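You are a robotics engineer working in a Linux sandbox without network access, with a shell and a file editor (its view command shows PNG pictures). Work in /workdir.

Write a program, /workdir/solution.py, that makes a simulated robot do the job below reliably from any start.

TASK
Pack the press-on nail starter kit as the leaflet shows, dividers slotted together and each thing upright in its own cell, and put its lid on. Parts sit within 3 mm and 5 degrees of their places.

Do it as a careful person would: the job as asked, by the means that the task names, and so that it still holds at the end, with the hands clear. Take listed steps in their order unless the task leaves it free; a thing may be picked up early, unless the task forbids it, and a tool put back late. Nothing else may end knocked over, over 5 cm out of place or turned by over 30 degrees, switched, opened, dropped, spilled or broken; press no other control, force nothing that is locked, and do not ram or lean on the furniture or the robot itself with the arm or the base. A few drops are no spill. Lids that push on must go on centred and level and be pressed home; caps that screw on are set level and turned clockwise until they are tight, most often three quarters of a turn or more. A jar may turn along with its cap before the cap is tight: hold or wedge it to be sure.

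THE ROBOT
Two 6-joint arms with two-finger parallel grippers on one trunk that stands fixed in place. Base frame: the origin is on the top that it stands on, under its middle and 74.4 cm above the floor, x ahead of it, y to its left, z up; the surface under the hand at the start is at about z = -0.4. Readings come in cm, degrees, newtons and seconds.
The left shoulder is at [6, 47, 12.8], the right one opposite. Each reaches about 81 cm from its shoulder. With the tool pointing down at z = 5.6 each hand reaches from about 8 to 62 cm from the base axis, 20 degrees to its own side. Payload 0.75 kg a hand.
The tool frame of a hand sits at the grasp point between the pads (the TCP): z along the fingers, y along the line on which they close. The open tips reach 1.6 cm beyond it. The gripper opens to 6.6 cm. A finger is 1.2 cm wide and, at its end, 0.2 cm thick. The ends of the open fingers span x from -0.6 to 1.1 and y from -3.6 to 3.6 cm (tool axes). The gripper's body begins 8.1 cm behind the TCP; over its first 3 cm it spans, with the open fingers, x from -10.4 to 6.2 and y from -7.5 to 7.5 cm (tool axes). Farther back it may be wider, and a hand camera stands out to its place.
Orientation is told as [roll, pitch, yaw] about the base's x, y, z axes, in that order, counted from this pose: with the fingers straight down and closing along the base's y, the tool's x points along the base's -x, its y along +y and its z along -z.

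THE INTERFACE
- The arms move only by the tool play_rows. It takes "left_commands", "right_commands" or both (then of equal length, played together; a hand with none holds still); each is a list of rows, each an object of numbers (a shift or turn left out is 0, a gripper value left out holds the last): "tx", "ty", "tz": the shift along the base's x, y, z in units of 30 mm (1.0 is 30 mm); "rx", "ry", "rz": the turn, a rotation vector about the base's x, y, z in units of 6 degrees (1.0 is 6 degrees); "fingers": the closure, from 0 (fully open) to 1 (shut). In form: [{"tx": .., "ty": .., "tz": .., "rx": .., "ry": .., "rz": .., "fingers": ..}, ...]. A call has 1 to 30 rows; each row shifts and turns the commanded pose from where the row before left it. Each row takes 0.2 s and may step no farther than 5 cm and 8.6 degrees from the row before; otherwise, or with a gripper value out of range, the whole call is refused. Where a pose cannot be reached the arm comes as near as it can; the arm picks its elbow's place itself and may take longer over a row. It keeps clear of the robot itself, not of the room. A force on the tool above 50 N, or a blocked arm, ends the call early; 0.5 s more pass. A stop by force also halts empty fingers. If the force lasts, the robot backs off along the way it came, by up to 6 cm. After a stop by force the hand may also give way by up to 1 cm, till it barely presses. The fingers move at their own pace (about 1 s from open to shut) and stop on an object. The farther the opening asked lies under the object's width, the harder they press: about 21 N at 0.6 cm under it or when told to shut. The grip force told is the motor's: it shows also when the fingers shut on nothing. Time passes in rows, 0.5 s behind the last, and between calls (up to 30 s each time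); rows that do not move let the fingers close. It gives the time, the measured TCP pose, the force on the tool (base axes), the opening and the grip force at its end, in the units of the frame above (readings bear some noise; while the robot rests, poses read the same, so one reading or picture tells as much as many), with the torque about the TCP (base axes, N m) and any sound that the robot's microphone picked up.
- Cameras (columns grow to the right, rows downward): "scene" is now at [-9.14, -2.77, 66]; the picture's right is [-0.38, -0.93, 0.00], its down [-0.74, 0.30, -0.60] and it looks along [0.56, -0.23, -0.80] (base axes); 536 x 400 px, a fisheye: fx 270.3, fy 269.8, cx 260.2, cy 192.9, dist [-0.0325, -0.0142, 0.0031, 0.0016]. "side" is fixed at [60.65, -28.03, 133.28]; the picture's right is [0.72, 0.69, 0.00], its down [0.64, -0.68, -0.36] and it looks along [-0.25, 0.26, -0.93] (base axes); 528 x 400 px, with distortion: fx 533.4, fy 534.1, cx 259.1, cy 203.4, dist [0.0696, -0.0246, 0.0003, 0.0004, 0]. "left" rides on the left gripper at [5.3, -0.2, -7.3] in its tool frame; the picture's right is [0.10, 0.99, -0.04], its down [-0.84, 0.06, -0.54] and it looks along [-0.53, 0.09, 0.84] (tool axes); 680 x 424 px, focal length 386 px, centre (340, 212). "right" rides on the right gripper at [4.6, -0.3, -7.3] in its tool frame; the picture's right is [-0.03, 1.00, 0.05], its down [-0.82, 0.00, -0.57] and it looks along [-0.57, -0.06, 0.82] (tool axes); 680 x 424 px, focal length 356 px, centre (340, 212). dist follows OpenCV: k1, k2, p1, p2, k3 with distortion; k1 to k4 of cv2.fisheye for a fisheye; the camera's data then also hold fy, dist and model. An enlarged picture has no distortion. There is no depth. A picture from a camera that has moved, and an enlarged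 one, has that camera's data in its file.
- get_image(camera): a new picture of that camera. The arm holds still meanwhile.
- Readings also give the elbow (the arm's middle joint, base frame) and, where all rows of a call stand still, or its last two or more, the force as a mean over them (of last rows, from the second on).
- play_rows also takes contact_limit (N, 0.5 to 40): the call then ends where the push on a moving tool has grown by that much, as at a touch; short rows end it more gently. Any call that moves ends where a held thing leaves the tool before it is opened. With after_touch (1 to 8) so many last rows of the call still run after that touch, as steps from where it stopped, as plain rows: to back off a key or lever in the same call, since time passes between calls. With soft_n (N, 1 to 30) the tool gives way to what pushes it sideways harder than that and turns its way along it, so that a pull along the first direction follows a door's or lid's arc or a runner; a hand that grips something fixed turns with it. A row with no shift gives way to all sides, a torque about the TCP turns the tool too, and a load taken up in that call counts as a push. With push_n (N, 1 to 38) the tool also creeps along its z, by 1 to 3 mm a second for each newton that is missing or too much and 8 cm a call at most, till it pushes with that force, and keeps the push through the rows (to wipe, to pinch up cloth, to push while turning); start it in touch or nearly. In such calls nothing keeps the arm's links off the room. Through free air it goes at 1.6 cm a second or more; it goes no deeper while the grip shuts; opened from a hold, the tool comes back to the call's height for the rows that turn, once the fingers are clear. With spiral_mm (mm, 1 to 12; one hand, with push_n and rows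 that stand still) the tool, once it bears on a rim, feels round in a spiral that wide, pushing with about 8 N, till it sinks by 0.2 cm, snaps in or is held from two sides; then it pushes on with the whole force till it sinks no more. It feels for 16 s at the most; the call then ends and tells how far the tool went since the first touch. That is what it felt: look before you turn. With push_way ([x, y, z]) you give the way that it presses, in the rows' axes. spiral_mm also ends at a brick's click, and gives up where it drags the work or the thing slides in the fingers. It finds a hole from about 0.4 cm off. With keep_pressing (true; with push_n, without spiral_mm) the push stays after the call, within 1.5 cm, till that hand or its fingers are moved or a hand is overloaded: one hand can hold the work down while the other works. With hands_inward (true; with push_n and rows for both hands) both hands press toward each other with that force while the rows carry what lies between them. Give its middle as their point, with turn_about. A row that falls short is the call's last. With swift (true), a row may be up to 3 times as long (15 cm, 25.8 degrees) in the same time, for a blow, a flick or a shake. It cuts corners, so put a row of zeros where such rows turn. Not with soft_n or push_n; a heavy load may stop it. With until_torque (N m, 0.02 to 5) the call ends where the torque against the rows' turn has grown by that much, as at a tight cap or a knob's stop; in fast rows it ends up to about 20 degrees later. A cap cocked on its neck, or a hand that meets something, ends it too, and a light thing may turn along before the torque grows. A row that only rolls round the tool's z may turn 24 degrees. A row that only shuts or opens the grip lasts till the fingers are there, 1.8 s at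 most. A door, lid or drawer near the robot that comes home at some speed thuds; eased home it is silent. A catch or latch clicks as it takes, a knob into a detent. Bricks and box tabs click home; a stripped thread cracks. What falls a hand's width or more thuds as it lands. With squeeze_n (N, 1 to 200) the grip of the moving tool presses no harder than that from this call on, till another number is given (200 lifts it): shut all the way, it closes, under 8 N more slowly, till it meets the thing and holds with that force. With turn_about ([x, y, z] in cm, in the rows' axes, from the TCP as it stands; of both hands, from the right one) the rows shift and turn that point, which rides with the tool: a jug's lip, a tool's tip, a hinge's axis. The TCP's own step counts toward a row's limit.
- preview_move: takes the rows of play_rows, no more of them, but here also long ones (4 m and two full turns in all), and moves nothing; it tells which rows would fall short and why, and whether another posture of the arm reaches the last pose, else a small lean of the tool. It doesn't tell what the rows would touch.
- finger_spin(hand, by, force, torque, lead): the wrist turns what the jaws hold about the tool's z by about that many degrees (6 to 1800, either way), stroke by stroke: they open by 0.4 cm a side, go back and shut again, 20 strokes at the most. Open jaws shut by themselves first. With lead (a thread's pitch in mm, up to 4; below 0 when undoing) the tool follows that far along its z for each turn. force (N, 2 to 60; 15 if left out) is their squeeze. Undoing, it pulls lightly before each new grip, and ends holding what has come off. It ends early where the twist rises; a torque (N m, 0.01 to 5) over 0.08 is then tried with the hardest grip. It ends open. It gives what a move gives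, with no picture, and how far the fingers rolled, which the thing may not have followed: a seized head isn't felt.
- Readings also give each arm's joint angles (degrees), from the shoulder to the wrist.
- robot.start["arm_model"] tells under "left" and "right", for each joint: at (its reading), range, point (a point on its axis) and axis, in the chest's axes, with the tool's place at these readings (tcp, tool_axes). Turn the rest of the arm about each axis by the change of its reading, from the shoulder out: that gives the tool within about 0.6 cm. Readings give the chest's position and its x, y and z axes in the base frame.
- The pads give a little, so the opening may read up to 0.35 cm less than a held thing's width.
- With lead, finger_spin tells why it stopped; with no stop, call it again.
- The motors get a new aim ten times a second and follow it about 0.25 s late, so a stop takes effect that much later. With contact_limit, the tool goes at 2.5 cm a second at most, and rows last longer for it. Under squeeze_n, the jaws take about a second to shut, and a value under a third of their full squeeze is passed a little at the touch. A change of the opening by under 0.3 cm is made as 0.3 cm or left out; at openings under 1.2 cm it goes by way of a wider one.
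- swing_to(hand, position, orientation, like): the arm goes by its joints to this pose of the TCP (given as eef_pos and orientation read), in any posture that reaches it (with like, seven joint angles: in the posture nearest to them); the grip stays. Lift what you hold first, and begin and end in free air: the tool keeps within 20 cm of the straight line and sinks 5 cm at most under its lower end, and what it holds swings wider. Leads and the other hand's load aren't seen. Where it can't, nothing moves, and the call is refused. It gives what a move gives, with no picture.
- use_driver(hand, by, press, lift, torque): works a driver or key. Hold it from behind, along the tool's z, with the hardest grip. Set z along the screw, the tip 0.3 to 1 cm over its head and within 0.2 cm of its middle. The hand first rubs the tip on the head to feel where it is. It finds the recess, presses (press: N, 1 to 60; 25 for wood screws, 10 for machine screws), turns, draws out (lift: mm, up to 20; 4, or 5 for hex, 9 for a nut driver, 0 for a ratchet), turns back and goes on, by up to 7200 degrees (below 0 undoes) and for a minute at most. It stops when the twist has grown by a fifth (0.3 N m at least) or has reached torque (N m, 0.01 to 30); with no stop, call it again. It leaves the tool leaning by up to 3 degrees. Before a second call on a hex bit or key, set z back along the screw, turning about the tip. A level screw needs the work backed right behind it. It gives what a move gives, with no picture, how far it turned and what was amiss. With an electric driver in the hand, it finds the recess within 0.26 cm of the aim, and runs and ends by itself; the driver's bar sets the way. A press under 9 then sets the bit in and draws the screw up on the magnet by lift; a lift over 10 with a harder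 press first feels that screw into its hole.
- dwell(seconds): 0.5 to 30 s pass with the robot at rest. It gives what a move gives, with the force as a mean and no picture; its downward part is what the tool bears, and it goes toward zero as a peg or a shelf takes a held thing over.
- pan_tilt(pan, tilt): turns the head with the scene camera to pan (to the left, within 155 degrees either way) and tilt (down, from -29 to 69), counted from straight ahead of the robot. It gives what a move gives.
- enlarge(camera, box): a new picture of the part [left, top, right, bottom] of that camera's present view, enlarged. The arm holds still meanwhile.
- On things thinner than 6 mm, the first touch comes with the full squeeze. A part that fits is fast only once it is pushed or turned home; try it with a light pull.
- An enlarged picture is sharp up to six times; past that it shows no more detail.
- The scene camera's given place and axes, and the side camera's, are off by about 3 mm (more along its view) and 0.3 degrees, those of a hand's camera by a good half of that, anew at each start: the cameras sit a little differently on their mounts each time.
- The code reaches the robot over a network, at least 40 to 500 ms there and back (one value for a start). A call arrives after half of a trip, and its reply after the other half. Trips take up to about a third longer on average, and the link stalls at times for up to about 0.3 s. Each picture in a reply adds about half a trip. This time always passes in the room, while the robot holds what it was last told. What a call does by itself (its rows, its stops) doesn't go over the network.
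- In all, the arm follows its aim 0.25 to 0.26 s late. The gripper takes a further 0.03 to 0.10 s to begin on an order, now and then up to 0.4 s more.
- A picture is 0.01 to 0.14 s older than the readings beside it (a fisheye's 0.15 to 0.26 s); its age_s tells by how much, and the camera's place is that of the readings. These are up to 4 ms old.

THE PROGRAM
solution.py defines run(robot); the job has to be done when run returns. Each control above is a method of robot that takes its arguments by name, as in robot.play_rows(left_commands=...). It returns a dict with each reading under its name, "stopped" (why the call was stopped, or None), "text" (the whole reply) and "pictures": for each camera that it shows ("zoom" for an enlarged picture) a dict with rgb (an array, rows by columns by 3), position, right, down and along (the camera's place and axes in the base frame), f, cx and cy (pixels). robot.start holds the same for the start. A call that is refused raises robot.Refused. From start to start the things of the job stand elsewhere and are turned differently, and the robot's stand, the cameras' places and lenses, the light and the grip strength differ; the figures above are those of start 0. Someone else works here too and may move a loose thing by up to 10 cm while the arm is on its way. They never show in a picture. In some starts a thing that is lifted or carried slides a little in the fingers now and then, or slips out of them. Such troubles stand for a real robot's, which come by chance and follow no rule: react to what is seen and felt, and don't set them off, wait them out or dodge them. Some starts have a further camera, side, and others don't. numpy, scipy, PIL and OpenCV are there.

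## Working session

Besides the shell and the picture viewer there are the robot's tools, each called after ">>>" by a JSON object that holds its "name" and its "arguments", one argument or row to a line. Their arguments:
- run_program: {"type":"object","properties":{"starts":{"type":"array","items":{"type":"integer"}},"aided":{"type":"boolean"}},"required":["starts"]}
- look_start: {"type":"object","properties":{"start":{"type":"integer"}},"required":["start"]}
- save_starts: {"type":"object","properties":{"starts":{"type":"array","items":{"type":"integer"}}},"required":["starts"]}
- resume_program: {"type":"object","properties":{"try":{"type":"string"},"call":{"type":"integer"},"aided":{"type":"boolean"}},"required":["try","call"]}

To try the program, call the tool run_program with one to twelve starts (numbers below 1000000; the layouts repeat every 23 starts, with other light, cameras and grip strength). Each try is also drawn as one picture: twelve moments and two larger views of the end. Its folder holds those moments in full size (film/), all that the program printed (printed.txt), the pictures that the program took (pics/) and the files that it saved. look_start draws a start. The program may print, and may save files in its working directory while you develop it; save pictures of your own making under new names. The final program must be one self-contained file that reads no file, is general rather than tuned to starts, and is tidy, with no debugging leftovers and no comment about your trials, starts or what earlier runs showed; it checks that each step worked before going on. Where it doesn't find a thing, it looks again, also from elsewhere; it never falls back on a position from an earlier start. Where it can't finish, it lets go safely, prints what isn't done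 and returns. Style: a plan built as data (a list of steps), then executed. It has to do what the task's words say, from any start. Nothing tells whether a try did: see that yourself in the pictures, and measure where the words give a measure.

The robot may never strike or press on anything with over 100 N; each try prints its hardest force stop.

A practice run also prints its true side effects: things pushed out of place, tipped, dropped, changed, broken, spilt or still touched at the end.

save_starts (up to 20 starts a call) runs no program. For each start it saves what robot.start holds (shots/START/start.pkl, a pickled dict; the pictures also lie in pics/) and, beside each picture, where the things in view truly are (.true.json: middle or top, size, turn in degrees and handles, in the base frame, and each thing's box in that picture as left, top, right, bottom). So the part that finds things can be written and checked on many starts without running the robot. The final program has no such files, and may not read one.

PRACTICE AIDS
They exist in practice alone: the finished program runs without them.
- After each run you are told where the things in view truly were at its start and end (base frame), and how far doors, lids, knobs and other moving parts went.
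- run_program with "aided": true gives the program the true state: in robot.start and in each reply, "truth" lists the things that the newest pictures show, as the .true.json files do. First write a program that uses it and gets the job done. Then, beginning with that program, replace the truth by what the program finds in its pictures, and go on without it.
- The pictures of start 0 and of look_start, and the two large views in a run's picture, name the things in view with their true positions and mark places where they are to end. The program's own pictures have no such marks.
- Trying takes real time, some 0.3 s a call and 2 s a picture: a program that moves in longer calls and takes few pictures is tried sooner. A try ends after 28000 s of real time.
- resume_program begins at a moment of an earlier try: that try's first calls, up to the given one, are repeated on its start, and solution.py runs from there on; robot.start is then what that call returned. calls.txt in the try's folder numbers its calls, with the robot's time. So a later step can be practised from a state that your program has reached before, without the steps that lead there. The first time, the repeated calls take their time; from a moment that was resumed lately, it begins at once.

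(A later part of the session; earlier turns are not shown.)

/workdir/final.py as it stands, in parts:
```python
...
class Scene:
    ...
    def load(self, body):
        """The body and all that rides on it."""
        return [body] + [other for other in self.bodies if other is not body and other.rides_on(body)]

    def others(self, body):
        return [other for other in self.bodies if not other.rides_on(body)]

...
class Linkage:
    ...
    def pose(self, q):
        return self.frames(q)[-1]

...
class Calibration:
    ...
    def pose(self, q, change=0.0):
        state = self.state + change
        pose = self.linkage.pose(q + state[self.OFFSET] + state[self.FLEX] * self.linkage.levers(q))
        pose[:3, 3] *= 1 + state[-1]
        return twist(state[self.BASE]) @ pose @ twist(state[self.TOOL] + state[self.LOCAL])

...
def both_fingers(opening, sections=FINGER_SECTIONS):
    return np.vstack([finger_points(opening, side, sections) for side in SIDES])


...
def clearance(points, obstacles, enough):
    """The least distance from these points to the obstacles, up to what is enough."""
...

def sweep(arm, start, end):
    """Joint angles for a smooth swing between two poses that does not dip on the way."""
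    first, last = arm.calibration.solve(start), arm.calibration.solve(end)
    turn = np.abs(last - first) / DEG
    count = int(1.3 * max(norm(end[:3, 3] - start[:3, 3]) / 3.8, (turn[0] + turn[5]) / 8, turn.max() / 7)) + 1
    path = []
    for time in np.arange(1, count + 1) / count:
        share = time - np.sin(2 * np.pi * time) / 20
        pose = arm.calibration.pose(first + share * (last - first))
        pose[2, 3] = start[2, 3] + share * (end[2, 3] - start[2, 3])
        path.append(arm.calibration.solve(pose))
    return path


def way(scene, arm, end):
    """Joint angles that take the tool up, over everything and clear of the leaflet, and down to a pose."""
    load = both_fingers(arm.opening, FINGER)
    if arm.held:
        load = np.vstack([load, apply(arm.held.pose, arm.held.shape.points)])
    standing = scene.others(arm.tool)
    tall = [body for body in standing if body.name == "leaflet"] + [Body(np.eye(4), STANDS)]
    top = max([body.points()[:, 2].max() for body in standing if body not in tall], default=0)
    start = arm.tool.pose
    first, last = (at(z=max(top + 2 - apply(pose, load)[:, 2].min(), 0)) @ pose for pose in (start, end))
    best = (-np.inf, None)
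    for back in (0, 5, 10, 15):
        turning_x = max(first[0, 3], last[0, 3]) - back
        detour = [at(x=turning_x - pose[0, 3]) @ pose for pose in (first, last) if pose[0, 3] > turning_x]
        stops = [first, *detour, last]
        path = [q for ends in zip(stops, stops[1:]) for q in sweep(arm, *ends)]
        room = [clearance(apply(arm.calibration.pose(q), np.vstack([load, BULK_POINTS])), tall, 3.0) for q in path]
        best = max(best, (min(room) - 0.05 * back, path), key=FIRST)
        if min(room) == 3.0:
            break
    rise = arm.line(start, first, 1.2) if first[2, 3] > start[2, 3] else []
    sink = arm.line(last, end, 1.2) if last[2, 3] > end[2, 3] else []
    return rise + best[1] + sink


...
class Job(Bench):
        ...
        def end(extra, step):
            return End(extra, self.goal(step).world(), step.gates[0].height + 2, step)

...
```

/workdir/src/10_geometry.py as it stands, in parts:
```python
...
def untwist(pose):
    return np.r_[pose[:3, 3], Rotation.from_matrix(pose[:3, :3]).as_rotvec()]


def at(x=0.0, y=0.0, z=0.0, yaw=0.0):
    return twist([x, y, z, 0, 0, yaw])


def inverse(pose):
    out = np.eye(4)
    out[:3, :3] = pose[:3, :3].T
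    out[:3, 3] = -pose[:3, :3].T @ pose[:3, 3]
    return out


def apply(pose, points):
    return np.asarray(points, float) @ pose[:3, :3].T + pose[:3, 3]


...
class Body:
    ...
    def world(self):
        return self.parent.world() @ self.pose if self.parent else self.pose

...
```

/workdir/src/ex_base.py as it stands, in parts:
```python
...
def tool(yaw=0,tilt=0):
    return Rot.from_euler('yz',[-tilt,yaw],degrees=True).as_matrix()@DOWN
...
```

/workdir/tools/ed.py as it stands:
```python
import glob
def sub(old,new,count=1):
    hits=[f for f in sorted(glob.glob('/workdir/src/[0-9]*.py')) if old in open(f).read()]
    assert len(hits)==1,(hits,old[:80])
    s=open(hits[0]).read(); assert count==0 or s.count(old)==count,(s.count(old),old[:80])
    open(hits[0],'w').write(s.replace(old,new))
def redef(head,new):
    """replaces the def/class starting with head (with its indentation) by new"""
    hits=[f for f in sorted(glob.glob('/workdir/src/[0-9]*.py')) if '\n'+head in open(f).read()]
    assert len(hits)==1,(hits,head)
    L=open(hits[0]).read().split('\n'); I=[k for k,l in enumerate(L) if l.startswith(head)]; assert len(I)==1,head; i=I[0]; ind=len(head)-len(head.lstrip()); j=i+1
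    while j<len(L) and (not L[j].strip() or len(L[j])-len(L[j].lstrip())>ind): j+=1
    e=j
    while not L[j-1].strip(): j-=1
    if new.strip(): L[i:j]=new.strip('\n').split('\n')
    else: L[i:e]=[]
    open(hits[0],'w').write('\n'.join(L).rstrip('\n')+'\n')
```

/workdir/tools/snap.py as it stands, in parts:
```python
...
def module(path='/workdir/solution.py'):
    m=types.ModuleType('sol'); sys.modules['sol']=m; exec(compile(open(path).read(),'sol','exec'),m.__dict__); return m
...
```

View /workdir/runs/021_start99/film.png

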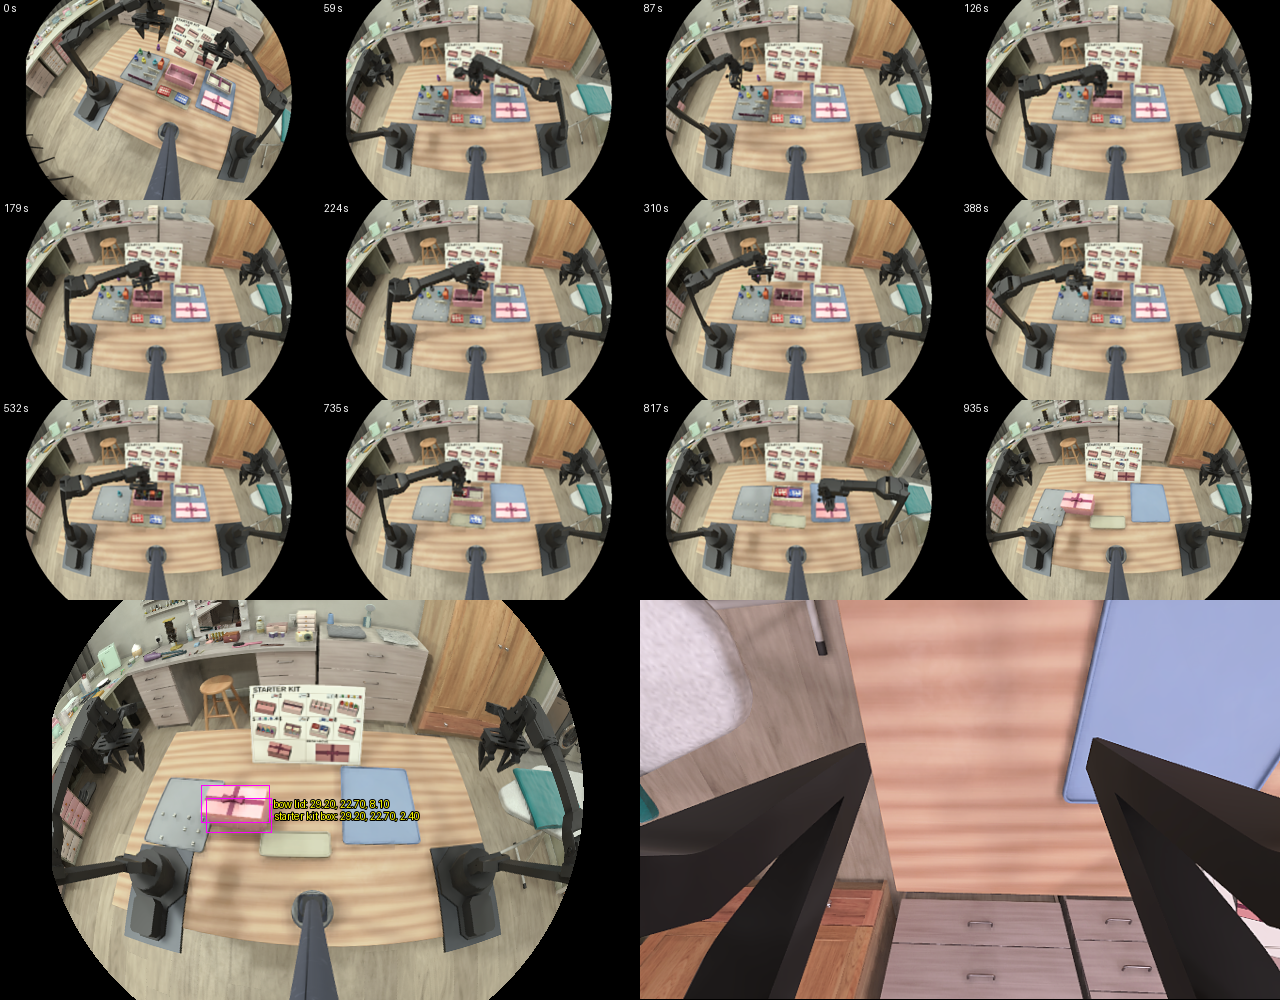

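```bash
cd /workdir && sed -n '/STEP lid/,$p' runs/021_start99/trace.txt | cut -c1-220; cat tools/pic.py; cat tools/calls.py; sed -n '545,566p' runs/021_start99/calls.txt | cut -c1-200
```

```text
546 STEP lid
546 pick right 1.87 tilt 24 (26 -21 yaw -92 bend 95) (35 4 yaw 86 bend 52)
550  look  lid 81/78 p63  col[39, 67]
555   grip 1.79
558  look  lid 76/75 
562 TROUBLE the box is not where it was
562  look  box  p0 upp  lid  rel[2 3 32|0 0 0]
573 STOCK missing [] moved [('box', [28.9, 22.4, 2.6], 1.0), ('lid', [25.3, -45.1, 26.2], 0.9), ('upper tier', [28.9, 22.4, 6.6], 1.0), ('red case', [29.4, 26.6, 6.8], 1.0), ('blue case', [28.5, 18.2, 6.8], 1.0), ('long 
573 STEP lid
576  look  lid 75/63 
580  look  lid 75/64 
581   letgo
586  look  lid[1 -1 0|0 0 0] 81/64 p49  col[41, 60]
586 STEP lid
586 pick left 0.45 tilt 0 (38 3 yaw 60 bend 48) (29 23 yaw 85 bend 103)
590  look  lid 83/70 p47  col[54, 48]
595   grip 1.79
598  look  lid 70/61 
601  look  box -/69 p47 upp -/50 lid 76/66 rel[0 0 27|0 0 0]
605  look  box -/60 p46 upp -/64 lid 76/75 rel[-1 -1 6|0 0 0]
606   letgo
611  look  box -/63 p56 upp 83/82 lid 79/74 rel[0 0 -1|0 0 0] col[55, 59]
620 STOCK missing [] moved [] lid[0 0 -1|0 0 0]p0
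"""pic.py scale cols run:call,call run:call ... -> raw pictures"""
import sys,cv2; sys.path.insert(0,'/workdir/tools')
from replay import *
ims=[]; lab=[]
for a in sys.argv[3:]:
    d,c=a.split(':'); F=Fake('/workdir/runs/'+d,None); idx=[i for i in range(1,len(F.log)) for _ in F.log[i][2].get('pictures',{})]
    for i in c.split(','): ims.append(cv2.imread(F.files[idx.index(int(i))])); lab.append(d+':'+i)
save(ims,int(sys.argv[2]),float(sys.argv[1]),lab)
import pickle,sys,numpy as np
L=pickle.load(open(sys.argv[1]+'/log.pkl','rb')); name=sys.argv[2]
for i in range(int(sys.argv[3]),int(sys.argv[4])+1):
    n,k,r=L[i]
    if n=='play_rows':
        h='left' if 'left_commands' in k else 'right'; p=np.array(r[h+'_eef_pos'])
        t=min([t for t in r['truth'] if name in t['name']],key=lambda t:np.linalg.norm(t['centre']-p))
        print(i,len(k[h+'_commands']),r['clock'],p.round(1).tolist(),'w',r[h+'_gripper_width'],'F',r[h+'_grasp_force'],'rel',(t['centre']-p).round(1).tolist(),int(t['yaw']),t['tilt'])
545 801.1 s enlarge
546 801.9 s enlarge
547 809.2 s play_rows
548 811.4 s play_rows
549 811.8 s enlarge
550 812.3 s get_image
551 814.9 s play_rows
552 816.6 s play_rows
553 818.3 s play_rows
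554 819.7 s play_rows
555 821.2 s play_rows
556 823.9 s play_rows
557 824.2 s enlarge
558 824.7 s get_image
559 833.4 s play_rows
560 836.6 s play_rows
561 837.0 s enlarge
562 837.5 s get_image
563 839.4 s dwell
564 840.7 s dwell
565 845.4 s play_rows
566 845.7 s enlarge
```

```bash
cd /workdir && cat > tools/rows.py <<'E'
import pickle,sys,numpy as np
L=pickle.load(open(sys.argv[1]+'/log.pkl','rb'))
for i in range(int(sys.argv[2]),int(sys.argv[3])+1):
    n,k,r=L[i]
    if n=='play_rows':
        h='left' if 'left_commands' in k else 'right'
        p0=np.array(L[i-1][2][h+'_eef_pos']); R=k[h+'_commands']
        P=p0+3*np.cumsum([[x.get(a,0) for a in('tx','ty','tz')] for x in R],0)
        print(i,h[0],len(R),np.round(r[h+'_eef_pos'],1).tolist(),np.round(r[h+'_orientation']).tolist(),'w',r[h+'_gripper_width'],'F',r[h+'_wrist_force'])
        if len(sys.argv)>4: print('   ',' '.join('%.0f,%.0f,%.0f'%tuple(p) for p in P))
E
python3 tools/rows.py runs/021_start99 555 561 v; python3 tools/pic.py 0.6 2 021_start99:557,558,561,562 && ls -la pics/m.png
```

```text
555 r 1 [26.8, -21.2, 3.9] [1.0, -25.0, -91.0] w 1.79 F [0.6, 1.2, 1.2]
    27,-21,4
556 r 9 [26.8, -21.2, 8.1] [1.0, -25.0, -90.0] w 1.79 F [-0.8, 0.2, -4.5]
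    27,-21,5 27,-21,5 27,-21,5 27,-21,6 27,-21,6 27,-21,7 27,-21,7 27,-21,8 27,-21,9
written
-rw-r--r-- 1 agent agent 510432 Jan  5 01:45 pics/m.pngTraceback (most recent call last):
  File "/workdir/tools/rows.py", line 7, in <module>
    p0=np.array(L[i-1][2][h+'_eef_pos']); R=k[h+'_commands']
                ~~~~~~~~~^^^^^^^^^^^^^^
KeyError: 'right_eef_pos'
```

```bash
cd /workdir && sed -i "s/p0=np.array(L\[i-1\]\[2\]\[h+'_eef_pos'\])/p0=np.array(next(x[2][h+'_eef_pos'] for x in L[i-1::-1] if h+'_eef_pos' in x[2]))/" tools/rows.py && python3 tools/rows.py runs/021_start99 557 561 v
```

```text
559 r 30 [33.8, -1.5, 13.8] [6.0, -9.0, 44.0] w 1.79 F [-4.8, -9.0, -1.9]
    27,-21,9 27,-21,10 27,-21,12 27,-21,13 27,-21,14 27,-21,13 27,-20,13 27,-20,13 27,-19,13 28,-19,13 28,-18,13 28,-17,13 28,-17,13 29,-16,13 29,-15,13 29,-14,13 29,-13,14 30,-12,14 30,-11,14 30,-10,14 31,-9,14 31,-8,14 31,-7,14 32,-6,14 32,-5,14 32,-4,14 33,-4,14 33,-3,14 33,-2,14 33,-1,14
560 r 11 [35.6, 4.4, 13.3] [-2.0, -23.0, 87.0] w 1.79 F [1.3, 1.8, 1.5]
    34,-1,14 34,-0,14 34,1,14 35,1,14 35,2,14 35,2,14 35,3,14 35,3,14 36,4,14 36,4,14 35,4,13
```

View /workdir/pics/m.png

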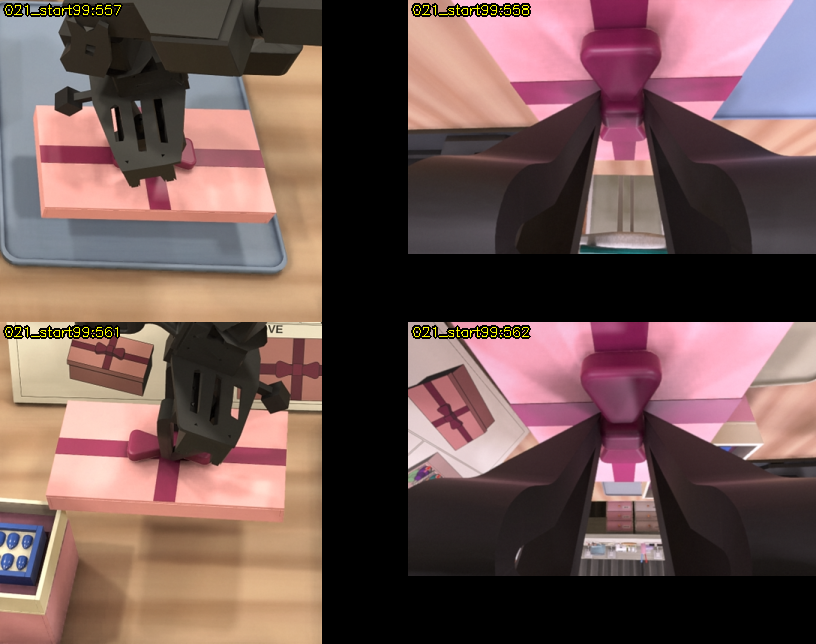

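```bash
cd /workdir/tools && python3 - <<'E'
from ed import *
sub('''def sweep(arm, start, end):
    """Joint angles for a smooth swing between two poses that does not dip on the way."""
''','''def lowest(pose, points):
    return apply(pose, points)[:, 2].min()


def sweep(arm, load, start, end):
    """Joint angles for a smooth swing between two poses on which no point of the load dips."""
''')
sub("        pose[2, 3] = start[2, 3] + share * (end[2, 3] - start[2, 3])\n",
"        pose[2, 3] += (1 - share) * lowest(start, load) + share * lowest(end, load) - lowest(pose, load)\n")
sub("at(z=max(top + 2 - apply(pose, load)[:, 2].min(), 0))","at(z=max(top + 2 - lowest(pose, load), 0))")
sub("sweep(arm, *ends)","sweep(arm, load, *ends)")
E
cd ..; sed -n '/STEP short divider 2/,/^330/p' runs/021_start98/trace.txt | head -60 | cut -c1-170
```

```text
120 STEP short divider 2
120 pick right 5.77 tilt 24 (22 15 yaw 90 bend 40) (30 -9 yaw -2 bend 90)
124  look  sho 79/74 p65  col[82, 83]
130   grip 0.17
133  look  sho 56/88 
136  look  box 66/74 p64 sho 75/56 rel[1 -1 71|0 0 20]
141  look  box 62/71 p61 sho 72/- rel[0 1 44|0 -1 0]
146  look  box 30/71 p59 sho 74/- rel[0 0 22|0 0 0]
150  look  box 52/68 p59 sho 77/- rel[0 0 13|0 0 0]
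153  look  box 69/69 p58 sho 75/- rel[-1 0 24|0 0 0]
157  look  box 58/67 p57 sho 77/- rel[0 0 14|0 0 0]
160  look  box 68/63 p54 sho 77/- rel[0 0 23|0 0 0]
165  look  box 61/69 p61 sho 76/- rel[0 0 14|1 0 0]
168  look  box 48/65 p55 sho 77/- rel[-1 0 23|0 0 0]
172  look  box 41/66 p57 sho 77/- rel[-1 1 14|0 0 0]
175  look  box 40/61 p52 sho 77/- rel[-1 0 22|0 0 0]
179  look  box 52/68 p58 sho 77/- rel[-1 0 14|0 0 0]
182  look  box 48/70 p58 sho 77/- rel[-1 0 23|0 0 0]
187  look  box 52/66 p56 sho 75/- rel[-1 0 14|0 0 0]
190  look  box 51/64 p55 sho 75/- rel[-1 0 23|0 0 0]
194  look  box 65/70 p60 sho 75/- rel[-1 0 14|0 0 0]
197  look  box 65/70 p58 sho 75/- rel[-1 0 24|0 0 0]
197 TROUBLE the short divider 2 does not go in
208 STOCK missing [] moved [('short divider 2', [26.9, -45.2, 26.1], 0.9)] sho[0 0 0|0 0 0]p0 sho[-65 -369 247|0 24 0]p0
208 STEP short divider 2
211  look  box 68/76 p67 sho 63/42 rel[2 1 72|0 0 20]
216  look  box 73/73 p63 sho 69/- rel[0 0 43|0 -1 0]
221  look  box 33/71 p60 sho 75/- rel[-1 0 22|0 1 0]
225  look  box 56/74 p62 sho 74/- rel[-1 1 14|0 0 0]
228  look  box 64/71 p60 sho 75/- rel[-1 0 23|0 0 0]
233  look  box 61/74 p63 sho 75/- rel[-1 0 15|0 0 0]
236  look  box 69/72 p60 sho 77/- rel[-1 0 23|0 0 0]
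240  look  box 66/73 p62 sho 77/- rel[-1 0 15|0 0 0]
243  look  box 52/67 p57 sho 77/- rel[-1 0 22|0 0 0]
247  look  box 65/73 p62 sho 77/- rel[-1 0 15|0 0 0]
250  look  box 43/68 p58 sho 76/- rel[-1 0 23|0 0 0]
254  look  box[-1 1 0|0 0 0] 61/73 p63 sho 74/- rel[-1 1 15|0 0 0]
257  look  box 52/72 p62 sho 72/- rel[-1 1 23|0 0 0]
261  look  box 61/73 p62 sho 72/- rel[-1 1 15|0 0 0]
264  look  box 57/71 p62 sho 72/- rel[-1 1 23|0 0 0]
270  look  box[0 2 0|0 0 1] 58/74 p63 sho 74/- rel[-1 0 15|0 0 -1]
270 TROUBLE the short divider 2 does not go in
281 STOCK missing [] moved [('short divider 2', [27.0, -45.1, 25.9], 0.9)] sho[0 0 0|0 0 0]p0 sho[-95 -367 247|0 24 -3]p0
281 STEP short divider 2
284  look  box 69/76 p68 sho 58/- rel[1 1 73|0 0 20]
289  look  box 67/75 p66 sho 75/- rel[-1 0 43|0 0 0]
294  look  box 52/69 p60 sho 77/- rel[-1 0 22|0 0 0]
298  look  box 60/74 p64 sho 79/- rel[-1 1 16|0 0 0]
301  look  box 46/68 p57 sho 77/- rel[-1 0 23|0 0 0]
305  look  box 54/74 p64 sho 79/- rel[-1 1 16|0 0 0]
308  look  box 39/72 p62 sho 75/- rel[-1 0 24|0 0 0]
312  look  box 56/75 p64 sho 74/- rel[-2 1 17|0 0 0]
315  look  box 52/69 p60 sho 72/- rel[-2 0 23|0 0 0]
319  look  box[0 2 0|0 0 1] 53/74 p64 sho 75/- rel[-2 0 17|0 0 0]
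322  look  box 56/67 p58 sho 75/- rel[-2 0 23|0 0 0]
326  look  box[-1 1 0|0 0 1] 53/74 p64 sho 73/- rel[-2 0 17|0 0 0]
326 TROUBLE the short divider 2 does not go in
337 STOCK missing [] moved [('short divider 2', [26.9, -45.1, 26.0], 0.9)] sho[0 0 0|0 0 0]p0 sho[-134 -364 248|1 25 -7]p0
337 STEP short divider 2
340  look  box 72/76 p67 sho 71/21 rel[1 -2 72|0 0 20]
```

```bash
cd /workdir && sed -n '/^337 STEP/,/STEP glue/p' runs/021_start98/trace.txt | cut -c1-150 | grep -v "^3[4-9]" ; sed -n '/STEP long/,/^120/p' runs/021_start98/trace.txt | cut -c1-150;  python3 tools/pic.py 0.9 2 021_start98:150,153,194,193 && ls -la pics/m.png
```

```text
337 STEP short divider 2
401  look  box[-1 2 0|0 0 0] 38/73 p64 sho 77/- rel[-1 0 17|0 0 0]
404  look  box 45/72 p63 sho 76/- rel[-1 0 22|0 0 0]
408  look  box[0 2 0|0 0 1] 52/74 p64 sho 73/- rel[-1 0 17|0 0 0]
411  look  box 45/72 p64 sho 77/- rel[-1 -1 22|0 0 0]
415  look  box[-1 2 0|0 0 1] 47/68 p59 sho 74/- rel[-1 0 17|0 0 0]
415 TROUBLE the short divider 2 does not go in
419   letgo
423 STEP short divider 3
423 pick left 0.37 tilt 0 (27 26 yaw 90 bend 118) (35 2 yaw 13 bend 52)
426  look  sho 75/57 p54  col[37, 87]
430   grip 0.15
433  look  sho 46/56 
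436  look  box 62/71 p63 sho 44/53 rel[1 0 73|0 0 -20]
442  look  box 66/73 p63 sho 68/- rel[0 -4 45|-1 -1 1]
447  look  box 51/66 p58 sho 67/- rel[0 0 23|0 0 0]
451  look  box 51/69 p62 sho 71/- rel[-1 0 8|0 0 0]
452   letgo
457  look  box 64/69 p61 sho 78/84 rel[0 0 0|0 0 0] col[49, 53]
466 STOCK missing [] moved [('oil', [40.2, 23.7, 2.6], 1.0)] sho[0 0 0|0 0 0]p0 sho[-138 96 -2|0 0 78]p33 sho[0 0 0|0 0 0]p0
466 STEP short divider 2
466 pick right 0.36 tilt 0 (23 2 yaw 91 bend 59) (40 -6 yaw 12 bend 51)
469  look  sho 88/64  col[81, 58]
473   grip 0.15
476  look  sho[0 0 1|0 0 0] 55/71 
479  look  box 57/75 p68 sho 76/78 rel[-2 -1 72|0 1 -20]
484  look  box 50/75 p66 sho[0 0 -2|0 1 0] 70/76 rel[-2 0 44|0 1 -1]
488  look  box 53/76 p68 sho 77/76 rel[-1 0 21|0 -1 0]
492  look  box 55/78 p69 sho 79/88 rel[-2 0 8|0 -1 0]
493   letgo
498  look  box 64/77 p69 sho 70/82 rel[0 0 0|0 0 0] col[59, 59]
507 STOCK missing [] moved [] sho[0 0 0|0 0 0]p0 sho[0 0 0|0 0 0]p0 sho[0 0 0|0 0 0]p0
507 STEP glue
44 STEP long divider
44 pick left 1.07 tilt 12 (18 23 yaw 90 bend 131) (32 -3 yaw 87 bend 57)
47  look [-2 0 -1|0 0 0] lon 75/80 p72  col[47, 86]
51   grip 0.17
54  look  lon 57/70 
57  look  box 49/61 p51 lon[1 0 -3|0 0 0] 57/60 rel[-2 1 76|0 0 -14]
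62  look  box 58/61 p52 lon[-1 0 2|0 -1 0] 62/67 rel[-1 1 36|0 1 0]
69  look  box 55/58 p49 lon 60/59 rel[1 1 24|0 0 0]
70   letgo
75  look  box 62/65 p56 lon 59/64 rel[0 0 0|0 0 0] col[72, 81]
85 STOCK missing [] moved [] lon[0 0 0|0 0 0]p0
85 STEP short divider 1
85 pick left 3.92 tilt 24 (27 19 yaw 90 bend 90) (34 -5 yaw -2 bend 46)
89  look  sho 82/60  col[44, 86]
93   grip 0.15
96  look  sho 26/79 
99  look  box 73/70 p62 sho 76/53 rel[2 -1 75|0 0 -20]
104  look  box 73/70 p59 sho 77/- rel[2 -1 43|0 0 0]
109  look  box 66/72 p61 sho 84/- rel[1 0 23|0 0 0]
114  look  box 65/69 p55 sho 87/- rel[1 -1 9|0 0 0]
115   letgo
120  look  box 78/72 p62 sho 81/94 rel[0 0 0|0 0 0] col[43, 56]
written
-rw-r--r-- 1 agent agent 994599 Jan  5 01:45 pics/m.png
```

View /workdir/pics/m.png

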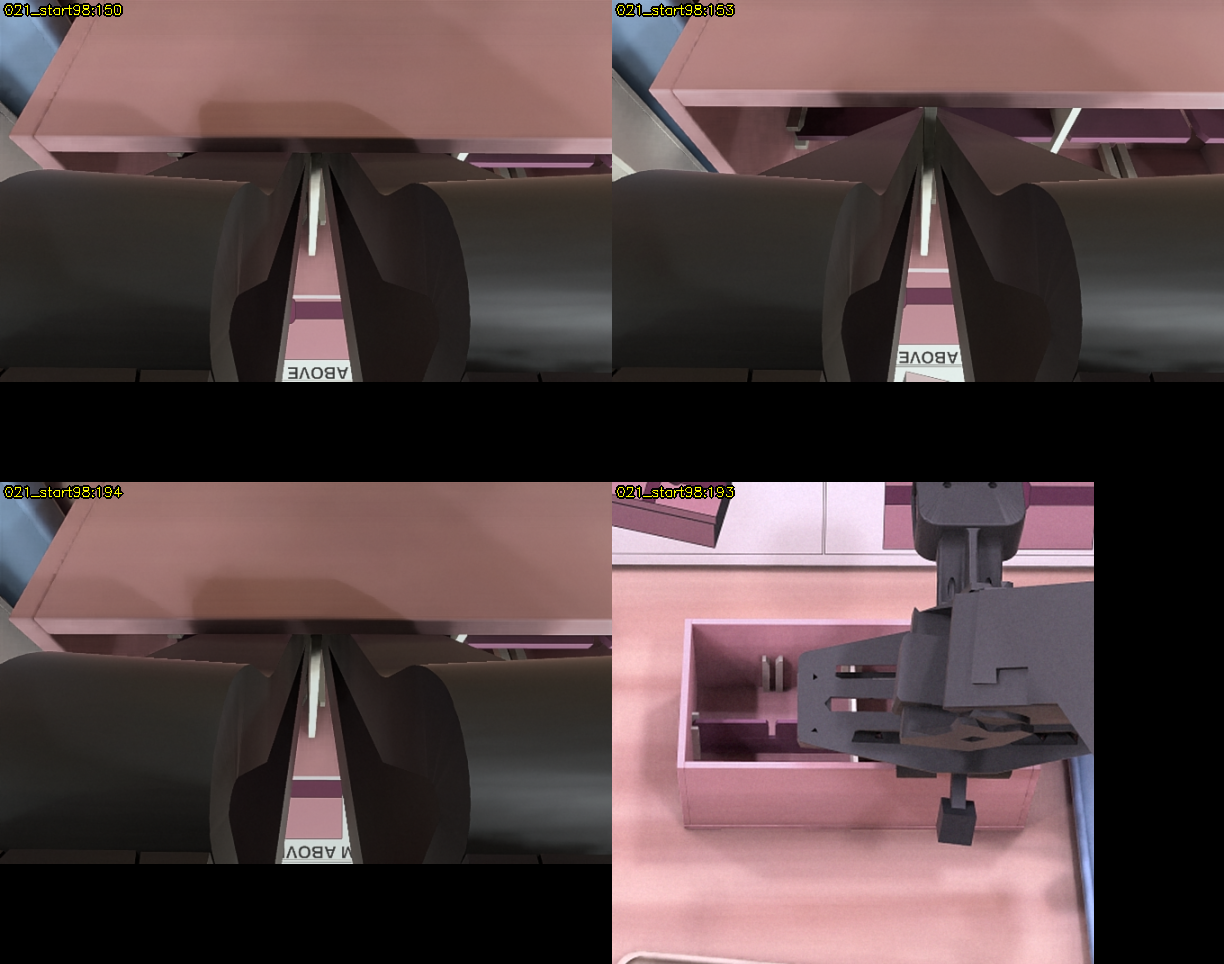

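```bash
cd /workdir && cat tools/snap.py tools/lk.py; python3 tools/rows.py runs/021_start98 142 160; df -h . | tail -1
```

```text
"""snap.py runs/X ... : stores the job's state and views before each look / stock-taking in cache/X/. load(file, module) gives them back under new code."""
import sys,pickle,os,types,copy,glob,numpy as np; sys.path.insert(0,'/workdir/tools')
from replay import Fake,Stop,draw,save
def module(path='/workdir/solution.py'):
    m=types.ModuleType('sol'); sys.modules['sol']=m; exec(compile(open(path).read(),'sol','exec'),m.__dict__); return m
class P(pickle.Pickler):
    def persistent_id(s,o):
        n=type(o).__name__
        if n in ('_Rec','Fake','Imprint'): return ('none',)
        if n=='Kind': return ('kind',[k for k,v in sys.modules['sol'].KINDS.items() if v is o][0])
        if n=='Shape': return ('none',)
        if isinstance(o,np.ndarray) and o.dtype==np.float32 and o.size>1e5: return ('arr',o.astype('f2').tobytes(),o.shape)
class U(pickle.Unpickler):
    def persistent_load(s,i):
        return None if i[0]=='none' else sys.modules['sol'].KINDS[i[1]] if i[0]=='kind' else np.frombuffer(i[1],'f2').reshape(i[2]).astype('f4')
_S={}
def load(f):
    d=U(open(f,'rb')).load(); m=sys.modules['sol']
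    for p in d['job'].parts.values():
        k=(p.name,p.scale)
        if k not in _S: _S[k]={a:b for a,b in vars(m.Part(*k)).items() if a not in('pose','parent')}
        vars(p).update(_S[k])
    for k,v in m.Scene().tones.items(): d['job'].scene.tones.setdefault(k,v)
    vars(d['job']).setdefault('astray',set())
    if 'hand' in d: d['job'].head_view=lambda *a:d['head']; d['job'].hand_view=lambda *a:d['hand']
    m._G['steps']=d['steps']; m._G['rec']=types.SimpleNamespace(log=[('',{},{})]*(d['i']-1)+[('',{},{'truth':d['truth']})]*2); m._G['trace']=[]
    return d
def files(pat,kind='look'): return sorted(glob.glob(f'/workdir/cache/{pat}/*_{kind}*.pkl'))
if __name__=='__main__':
  for d in sys.argv[1:]:
    out='/workdir/cache/'+os.path.basename(d); os.makedirs(out,exist_ok=True)
    m=module(d+'/solution.py'); rec=m._G['rec']=m._Rec(Fake(d,None)); look=m.Bench.look; over=m.Bench.overview
    def dump(tag,**k):
        i=len(rec.log)-1; P(open(f'{out}/{i:04d}_{tag}.pkl','wb')).dump(dict(i=i,steps=m._G['steps'],truth=[t for n,_,r in rec.log[-(7 if tag=='stock' else 2):] for t in r.get('truth',[])],**k))
    def nl(job,arm,parts,*a,**k):
        head,hand=job.head_view(parts),job.hand_view(arm); ref=job.head.reference; job.head.reference=None
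        dump('look_'+('held' if arm.held else 'free')+str(len(parts))+'_'+parts[-1].name.replace(' ',''),job=job,arm=arm,parts=parts,a=a,k=k,head=head,hand=hand); job.head.reference=ref
        job.head_view=lambda *a:head; job.hand_view=lambda *a:hand
        try: return look(job,arm,parts,*a,**k)
        finally: del job.head_view,job.hand_view
    def no(job):
        v=over(job)
        if job.scene.bodies: dump('stock',job=job,view=v)
        return v
    m.Bench.look=nl; m.Bench.overview=no
    try: m._run(rec)
    except (Stop,Exception) as e: print(d,repr(e))
"""lk.py run call,call [scale] [views]: re-runs stored looks under the current code and draws them"""
import sys; sys.path.insert(0,'/workdir/tools')
from snap import *
m=module(); ims=[]; which=(sys.argv[4] if len(sys.argv)>4 else 'hand,head').split(',')
for c in sys.argv[2].split(','):
    d=load(glob.glob(f'/workdir/cache/{sys.argv[1]}/{int(c):04d}_look*')[0])
    try: d['job'].look(d['arm'],d['parts'],*d['a'],**d['k'])
    except m.Trouble: pass
    print(*m._G['trace'],d['parts'][0].pose[:3,3],d['job'].scene.table,sep=' ; ')
    ims+=[draw(vars(m),d['job'].scene,d[v],d['parts']) for v in which]
if float(sys.argv[3]): save(ims,2,float(sys.argv[3]))
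142 r 2 [30.7, -9.3, 6.0] [-0.0, -21.0, -2.0] w 0.17 F [0.4, 0.8, 1.9]
143 r 1 [30.7, -9.5, 6.0] [-1.0, -21.0, -2.0] w 0.17 F [-0.4, -0.5, -1.0]
144 r 4 [30.8, -9.4, 4.6] [-1.0, -21.0, -3.0] w 0.17 F [-0.4, 0.4, 2.0]
147 r 1 [30.8, -9.5, 4.4] [-1.0, -21.0, -2.0] w 0.17 F [0.8, 3.2, 1.3]
148 r 4 [30.8, -9.4, 3.8] [-1.0, -22.0, -2.0] w 0.17 F [-2.4, -3.3, 13.2]
151 r 3 [30.8, -9.4, 4.8] [-1.0, -21.0, -2.0] w 0.17 F [-0.8, -0.3, -2.9]
154 r 1 [30.9, -9.4, 4.5] [-0.0, -22.0, -2.0] w 0.17 F [0.2, 0.2, 1.7]
155 r 4 [30.9, -9.3, 3.7] [-0.0, -22.0, -2.0] w 0.17 F [-2.8, -3.5, 14.1]
158 r 3 [30.9, -9.3, 4.6] [-1.0, -22.0, -2.0] w 0.17 F [-0.5, -1.4, -3.1]
/dev/vda        252G   17G   65G  21% /
```

```bash
cd /workdir && (python3 tools/snap.py runs/021_start98 runs/021_start94 & python3 tools/snap.py runs/021_start95 runs/021_start97; wait) 2>&1 | tail -4; python3 tools/lk.py 021_start98 124,133,150 0.8 && cat > /tmp/q.py <<'E'
import sys; sys.path.insert(0,'/workdir/tools')
from snap import *
m=module(); d=load(glob.glob('/workdir/cache/021_start98/0150_look*')[0]); job,arm=d['job'],d['arm']
p=arm.held; box=job.parts['box']
print('tool in part',m.untwist(m.inverse(p.pose)),'grasp',m.untwist(arm.grasp.pose),arm.grasp.opening,p.scale)
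T=m.inverse(box.world())@arm.tool.pose; print('tool in box',T)
for b in job.scene.others(p):
    print(b.name,round(m.clearance(m.apply(arm.tool.pose,m.both_fingers(arm.opening)),[b],3),2),round(m.clearance(m.apply(arm.tool.pose,m.BULK_POINTS),[b],5),2),end='; ')
E
python3 /tmp/q.py
```

```text
124  look  sho 79/74 p65  col[82, 83] ; [22.52 16.62  0.07] ; -0.5
133  look  sho 57/88  ; [-0.33 -0.01  3.52] ; -0.5
150  look  box 52/68 p59 sho 77/- rel[0 0 13|0 0 0] ; [32.31 -4.51 -0.54] ; -0.5
written
tool in part [-1.82  0.00  3.00 -0.00  2.73  0.00] grasp [-1.63  0.00  3.18  0.00  2.72  0.00] 1.3 0.9466530808438592
tool in box [[ 0.00 -1.00 -0.00  4.32]
 [-0.91 -0.01  0.40 -1.78]
 [-0.40  0.00 -0.91  4.70]
 [ 0.00  0.00  0.00  1.00]]
leaflet 3 5; box -0.03 3.34; lid 3 5; upper tier 3 5; red case 3 5; blue case 3 5; long divider 0.87 5; buffer block 3 5; glue 3 5; oil 3 5; lotion 3 5; base coat 3 5; top coat 3 5; remover 3 5; glitter 3 5; short divider 1 2.79 5; short divider 3 3 5; 
```

```bash
cd /workdir && awk '$1>=284 && $1<=325' runs/021_start94/trace.txt | cut -c1-200; echo; awk '$1>=488 && $1<=580' runs/021_start95/trace.txt | cut -c1-200; echo;  awk '$1>=266 && $1<=300' runs/021_start97/trace.txt | cut -c1-200; python3 tools/rows.py runs/021_start94 288 293; python3 tools/pic.py 0.6 3 021_start95:498,502,516 021_start97:288,287 021_start94:287 
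```

```text
284  look  box 64/74 p61 oil 34/38 rel[-1 0 0|0 0 0] col[39, 42]
284 STEP buffer block
284 pick left 3.14 tilt 0 (35 14 yaw 7 bend 84) (12 -0 yaw -0 bend 73)
287  look  buf 82/80 p74  col[76, 91]
292   grip 0.00
292 TROUBLE the fingers did not get the buffer block
313 HUNT buf 4 p76 [40.8, 16.3, 2.7] tilt 0
313 STOCK missing [] moved [('buffer block', [40.8, 16.3, 2.7], 1.0)] glu[0 1 0|0 0 0]p0 oil[-1 0 0|0 0 0]p0 buf[-196 72 2|0 0 -5]p0
313 STEP buffer block
313 pick left 3.13 tilt 0 (41 16 yaw 7 bend 76) (12 -0 yaw -0 bend 73)
316  look  buf 86/81  col[75, 89]
321   grip 2.55
324  look  buf 81/76 

488 STOCK missing [] moved [] glu[0 1 0|0 0 0]p0 oil[-1 -2 0|0 0 0]p0 buf[0 -1 0|0 0 0]p0 lot[1 0 0|0 0 0]p0 bas[0 1 0|0 0 0]p0 top[0 2 0|0 0 0]p0 rem[-1 1 0|0 0 0]p0 gli[0 -1 0|0 0 0]p0
488 STEP upper tier
488 pick right 0.00 tilt 0 (37 -29 yaw 3 bend 104) (32 -1 yaw -5 bend 51)
491  look  upp 78/74 p56  col[25, 60]
496   grip 1.21
499  look  upp 77/71 
502 TROUBLE the hand camera does not show the box
502  look  box 14/68 p58 upp 77/81 rel[0 1 18|0 0 0]
513 STOCK missing [] moved [('upper tier', [25.6, -45.0, 26.6], 1.0)] upp[442 -20 200|0 1 5]p0
513 STEP upper tier
516 TROUBLE the hand camera does not show the box
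516  look  box 6/68 p58 upp 77/81 rel[0 1 19|0 0 0]
527 STOCK missing [] moved [('upper tier', [25.8, -45.1, 26.6], 1.0)] upp[442 -19 199|0 0 5]p0
527 STEP upper tier
531  look  upp 80/72 
535  look  upp 79/72 
536   letgo
541  look  upp 79/73 p33  col[26, 18]
541 STEP upper tier
541 pick right 0.00 tilt 0 (6 -16 yaw -0 bend 115) (32 -1 yaw -5 bend 51)
544 TROUBLE the upper tier is not where it was
544  look  upp  p11 
555 STOCK missing [] moved [] upp[172 -243 -56|0 0 5]p56
555 STEP upper tier
555 pick right 0.00 tilt 0 (6 -16 yaw -0 bend 115) (32 -1 yaw -5 bend 51)
558  look  upp 80/72 p48  col[27, 45]
564   grip 1.21
567  look  upp 79/76 
570  look  box -/65 p57 upp 76/79 rel[1 0 17|0 0 0]
577  look  box -/65 p63 upp 76/81 rel[0 0 0|0 0 0]
578   letgo

266  look  box 60/69 p58 oil 29/39 rel[1 -1 0|0 0 0] col[41, 43]
266 STEP buffer block
266 pick left 2.14 tilt 24 (36 21 yaw 76 bend 86) (30 -6 yaw -6 bend 47)
269  look  buf 89/80 p68  col[83, 81]
274   grip 2.67
277  look  buf 85/76 
280  look  box 68/67 p53 buf 78/- rel[-1 2 80|0 -1 0]
284  look [2 2 1|0 0 0] box 66/64 p53 buf 75/- rel[-4 -1 50|0 0 0]
288 TROUBLE the hand camera does not show the box
288  look  box 3/71 p59 buf 24/- rel[2 -1 4|0 0 0]
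299 STOCK missing [] moved [('buffer block', [24.9, 45.1, 25.9], 0.9)] glu[0 1 0|0 0 0]p0 oil[1 -1 0|0 0 0]p0 buf[-500 -123 236|-24 -1 6]p0
299 STEP buffer block
288 l 1 [34.1, 13.2, 10.9] [-1.0, -1.0, 9.0] w 3.39 F [3.8, -4.5, 0.0]
289 l 4 [34.0, 13.2, 7.7] [-2.0, -1.0, 9.0] w 3.39 F [0.7, 0.2, 1.1]
290 l 4 [34.0, 13.2, 5.4] [-2.0, -1.0, 9.0] w 3.39 F [1.4, 0.3, 2.0]
291 l 1 [33.9, 13.1, 5.2] [-2.0, -1.0, 9.0] w 0.0 F [1.3, -0.6, 1.4]
292 l 1 [33.9, 13.1, 5.2] [-2.0, -1.0, 9.0] w 0.0 F [0.2, -0.8, 0.7]
written
```

View /workdir/pics/m.png

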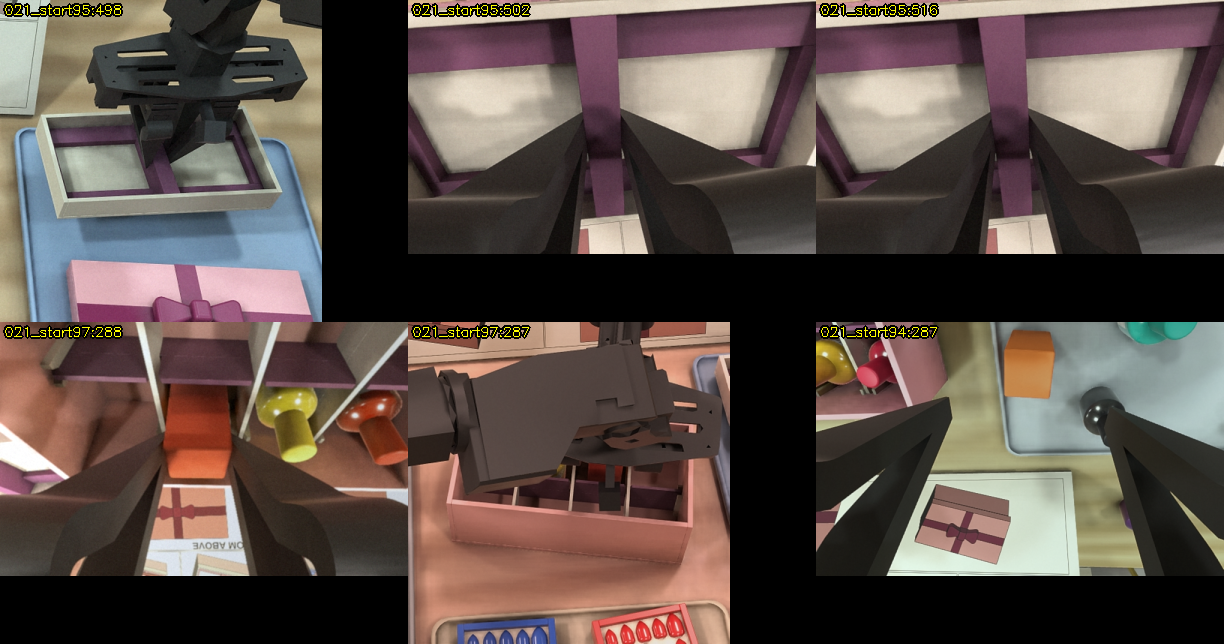

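```bash
cd /workdir && python3 tools/lk.py 021_start97 284,288 0.9 hand; cat tools/reg.py tools/rg2.py; ls cache
```

```text
284  look [2 2 1|0 0 0] box 66/64 p53 buf 75/- rel[-4 -1 50|0 0 0] ; [28.40 -3.59 -0.52] ; -0.5
288 TROUBLE the hand camera does not show the box ; 288  look  box 3/71 p59 buf 24/- rel[2 -1 4|0 0 0] ; [28.40 -3.55 -0.52] ; -0.5
written
"""re-runs stored looks; per group: support, bias and rms against the truth (mm)"""
import sys,re,collections; sys.path.insert(0,'/workdir/tools')
from snap import *
m=module(sys.argv[1]); A=collections.defaultdict(list)
m._i=lambda P:'[%.2f %.2f %.2f|%.1f %.1f %.1f]'%(*m.untwist(P)[:3]*10,*m.untwist(P)[3:]/m.DEG)
for pat in sys.argv[2:] or ('015_start2','015_start3','015_start7:790','016_start1:687','016_start5:600'):
  pat,_,end=pat.partition(':')
  for f in files(pat):
    if end and int(os.path.basename(f)[:4])>int(end): break
    if pat=='016_start1' and 70<int(os.path.basename(f)[:4])<125: continue
    d=load(f)
    try: d['job'].look(d['arm'],d['parts'],*d['a'],**(d['k'] or ({'in_free_air':True} if '015' in pat and 'held' in f and (len(d['parts'])==1 or d['parts'][-1].world()[2,3]>6.3) else {})))
    except m.Trouble: pass
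    t=' ; '.join(m._G['trace']); q=re.search(r'(\S+)/(\S+) rel\[(\S+) (\S+) (\S+)\|.*T\[(\S+) (\S+) (\S+)\|',t)
    if 'TROUBLE' in t or re.search(r'SLIDE \S+ \[',t): print(pat,t[:70])
    if q:
        n=d['parts'][-1].name; v=np.array([float(x) if x!='-' else np.nan for x in q.groups()]); A[(n[:3] if d['parts'][-1].kind.turns or n[:3] in'glu bas' else 'bot','held' if 'held' in f else 'free')].append(np.r_[v[:2],v[5:]-v[2:5]])
np.set_printoptions(precision=1,suppress=True)
for k in sorted(A):
    v=np.array(A[k]); print(*k,len(v),np.nanmean(v[:,:2],0).round().astype(int),v[:,2:].mean(0),np.sqrt((v[:,2:]**2).mean(0)),np.abs(v[:,2:]).max().round(1))
"""rg2.py solution pattern: estimate minus truth (mm) for stored looks whose name holds the pattern; the box's height is chained"""
import sys,re; sys.path.insert(0,'/workdir/tools')
from snap import *
m=module(sys.argv[1]); m._i=lambda P:'[%.2f %.2f %.2f|%.1f %.1f %.1f]'%(*m.untwist(P)[:3]*10,*m.untwist(P)[3:]/m.DEG); A=[]
for pat in sorted(os.listdir('/workdir/cache')):
  out=[]; z=None
  for f in files(pat):
    if not re.search(sys.argv[2],f): continue
    d=load(f); b=d['job'].parts['box']
    if z is not None: b.pose=b.pose.copy(); e=d['head'].pose[:3,3]; b.pose[:3,3]=e+(b.pose[:3,3]-e)*(z-e[2])/(b.pose[2,3]-e[2])
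    try: d['job'].look(d['arm'],d['parts'],*d['a'],**d['k'])
    except m.Trouble: out.append('T'); continue
    z=b.pose[2,3]; q=re.search(r'rel\[(\S+) (\S+) (\S+)\|.*T\[(\S+) (\S+) (\S+)\|',' ; '.join(m._G['trace']))
    if q: v=np.array([float(x) for x in q.groups()]); A.append(v[:3]-v[3:]); out.append('%.0f %.0f %.0f'%tuple(np.rint(A[-1])+0.0))
  if out and len(sys.argv)>3: print(pat,' | '.join(out))
A=np.array(A); print(sys.argv[1],len(A),np.sqrt((A**2).mean(0)),np.abs(A).max(0))
015_start2
015_start3
015_start7
016_start1
016_start5
017_start11
017_start12
017_start13
017_start14
017_start15
017_start16
017_start17
017_start18
017_start20
017_start21
019_start35
019_start37
020_start22
020_start23
020_start25
020_start26
020_start27
020_start28
020_start29
021_start94
021_start95
021_start97
021_start98
sd_015_start2.pkl
sd_015_start3.pkl
sd_015_start7.pkl
sd_016_start0.pkl
sd_016_start1.pkl
sd_016_start10.pkl
sd_016_start4.pkl
sd_016_start5.pkl
sd_016_start6.pkl
sd_016_start8.pkl
sd_016_start9.pkl
sd_017_start11.pkl
sd_017_start12.pkl
sd_017_start13.pkl
sd_017_start14.pkl
sd_017_start15.pkl
sd_017_start16.pkl
sd_017_start17.pkl
sd_017_start18.pkl
sd_017_start20.pkl
sd_017_start21.pkl
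sd_019_start19.pkl
sd_019_start22.pkl
sd_019_start34.pkl
sd_019_start35.pkl
sd_019_start36.pkl
sd_019_start37.pkl
```

View /workdir/pics/m.png

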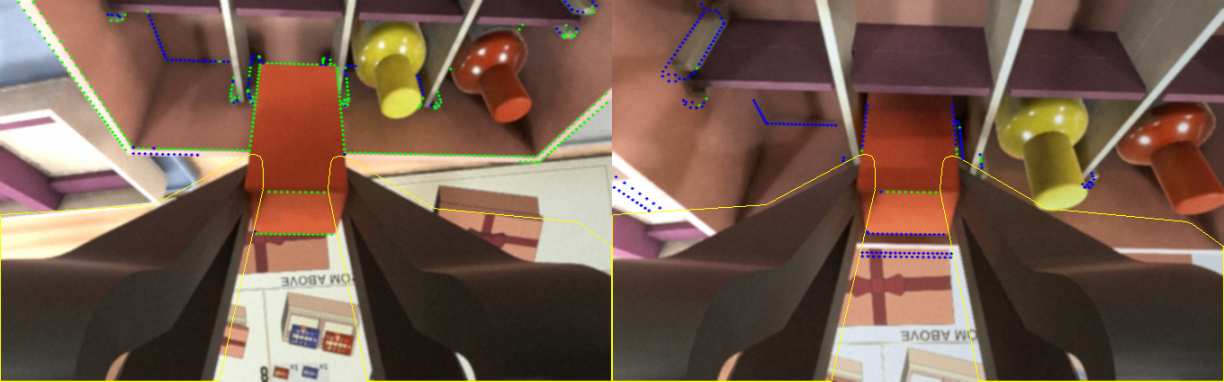

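```bash
cd /workdir && python3 tools/rows.py runs/021_start97 278 292;  awk '$1>=299 && $1<=325' runs/021_start97/trace.txt | cut -c1-200
```

```text
278 l 19 [30.3, -6.5, 13.1] [-4.0, -24.0, -6.0] w 2.67 F [1.1, -2.0, 1.8]
281 l 3 [30.2, -6.6, 11.7] [-3.0, -24.0, -6.0] w 2.67 F [1.2, -2.1, 2.6]
282 l 4 [30.0, -6.5, 10.4] [-3.0, -24.0, -6.0] w 2.67 F [-0.9, 5.0, 0.2]
285 l 6 [30.1, -7.0, 7.1] [-3.0, -24.0, -6.0] w 2.67 F [-1.2, -0.3, 1.3]
286 l 4 [30.0, -7.0, 5.7] [-3.0, -24.0, -6.0] w 2.67 F [0.2, -0.8, 1.3]
291 l 29 [26.3, 45.1, 28.6] [-2.0, -2.0, -0.0] w 2.67 F [2.9, -0.8, 2.1]
299 STOCK missing [] moved [('buffer block', [24.9, 45.1, 25.9], 0.9)] glu[0 1 0|0 0 0]p0 oil[1 -1 0|0 0 0]p0 buf[-500 -123 236|-24 -1 6]p0
299 STEP buffer block
302  look [-2 -1 -1|0 0 0] box 68/69 p54 buf 82/- rel[1 2 79|0 0 0]
306  look  box 69/66 p52 buf 74/- rel[0 1 55|0 0 0]
310  look  box 49/68 p56 buf 22/- rel[-1 1 3|0 0 0]
315   letgo
320  look  box 64/74 p61 buf 57/- rel[0 -1 0|0 0 -1] col[85, 62]
320 STEP lotion
320 pick left 2.24 tilt 24 (43 22 yaw 0 bend 99) (30 -10 yaw -51 bend 48)
323  look  lot 73/68 p48  col[47, 47]
```

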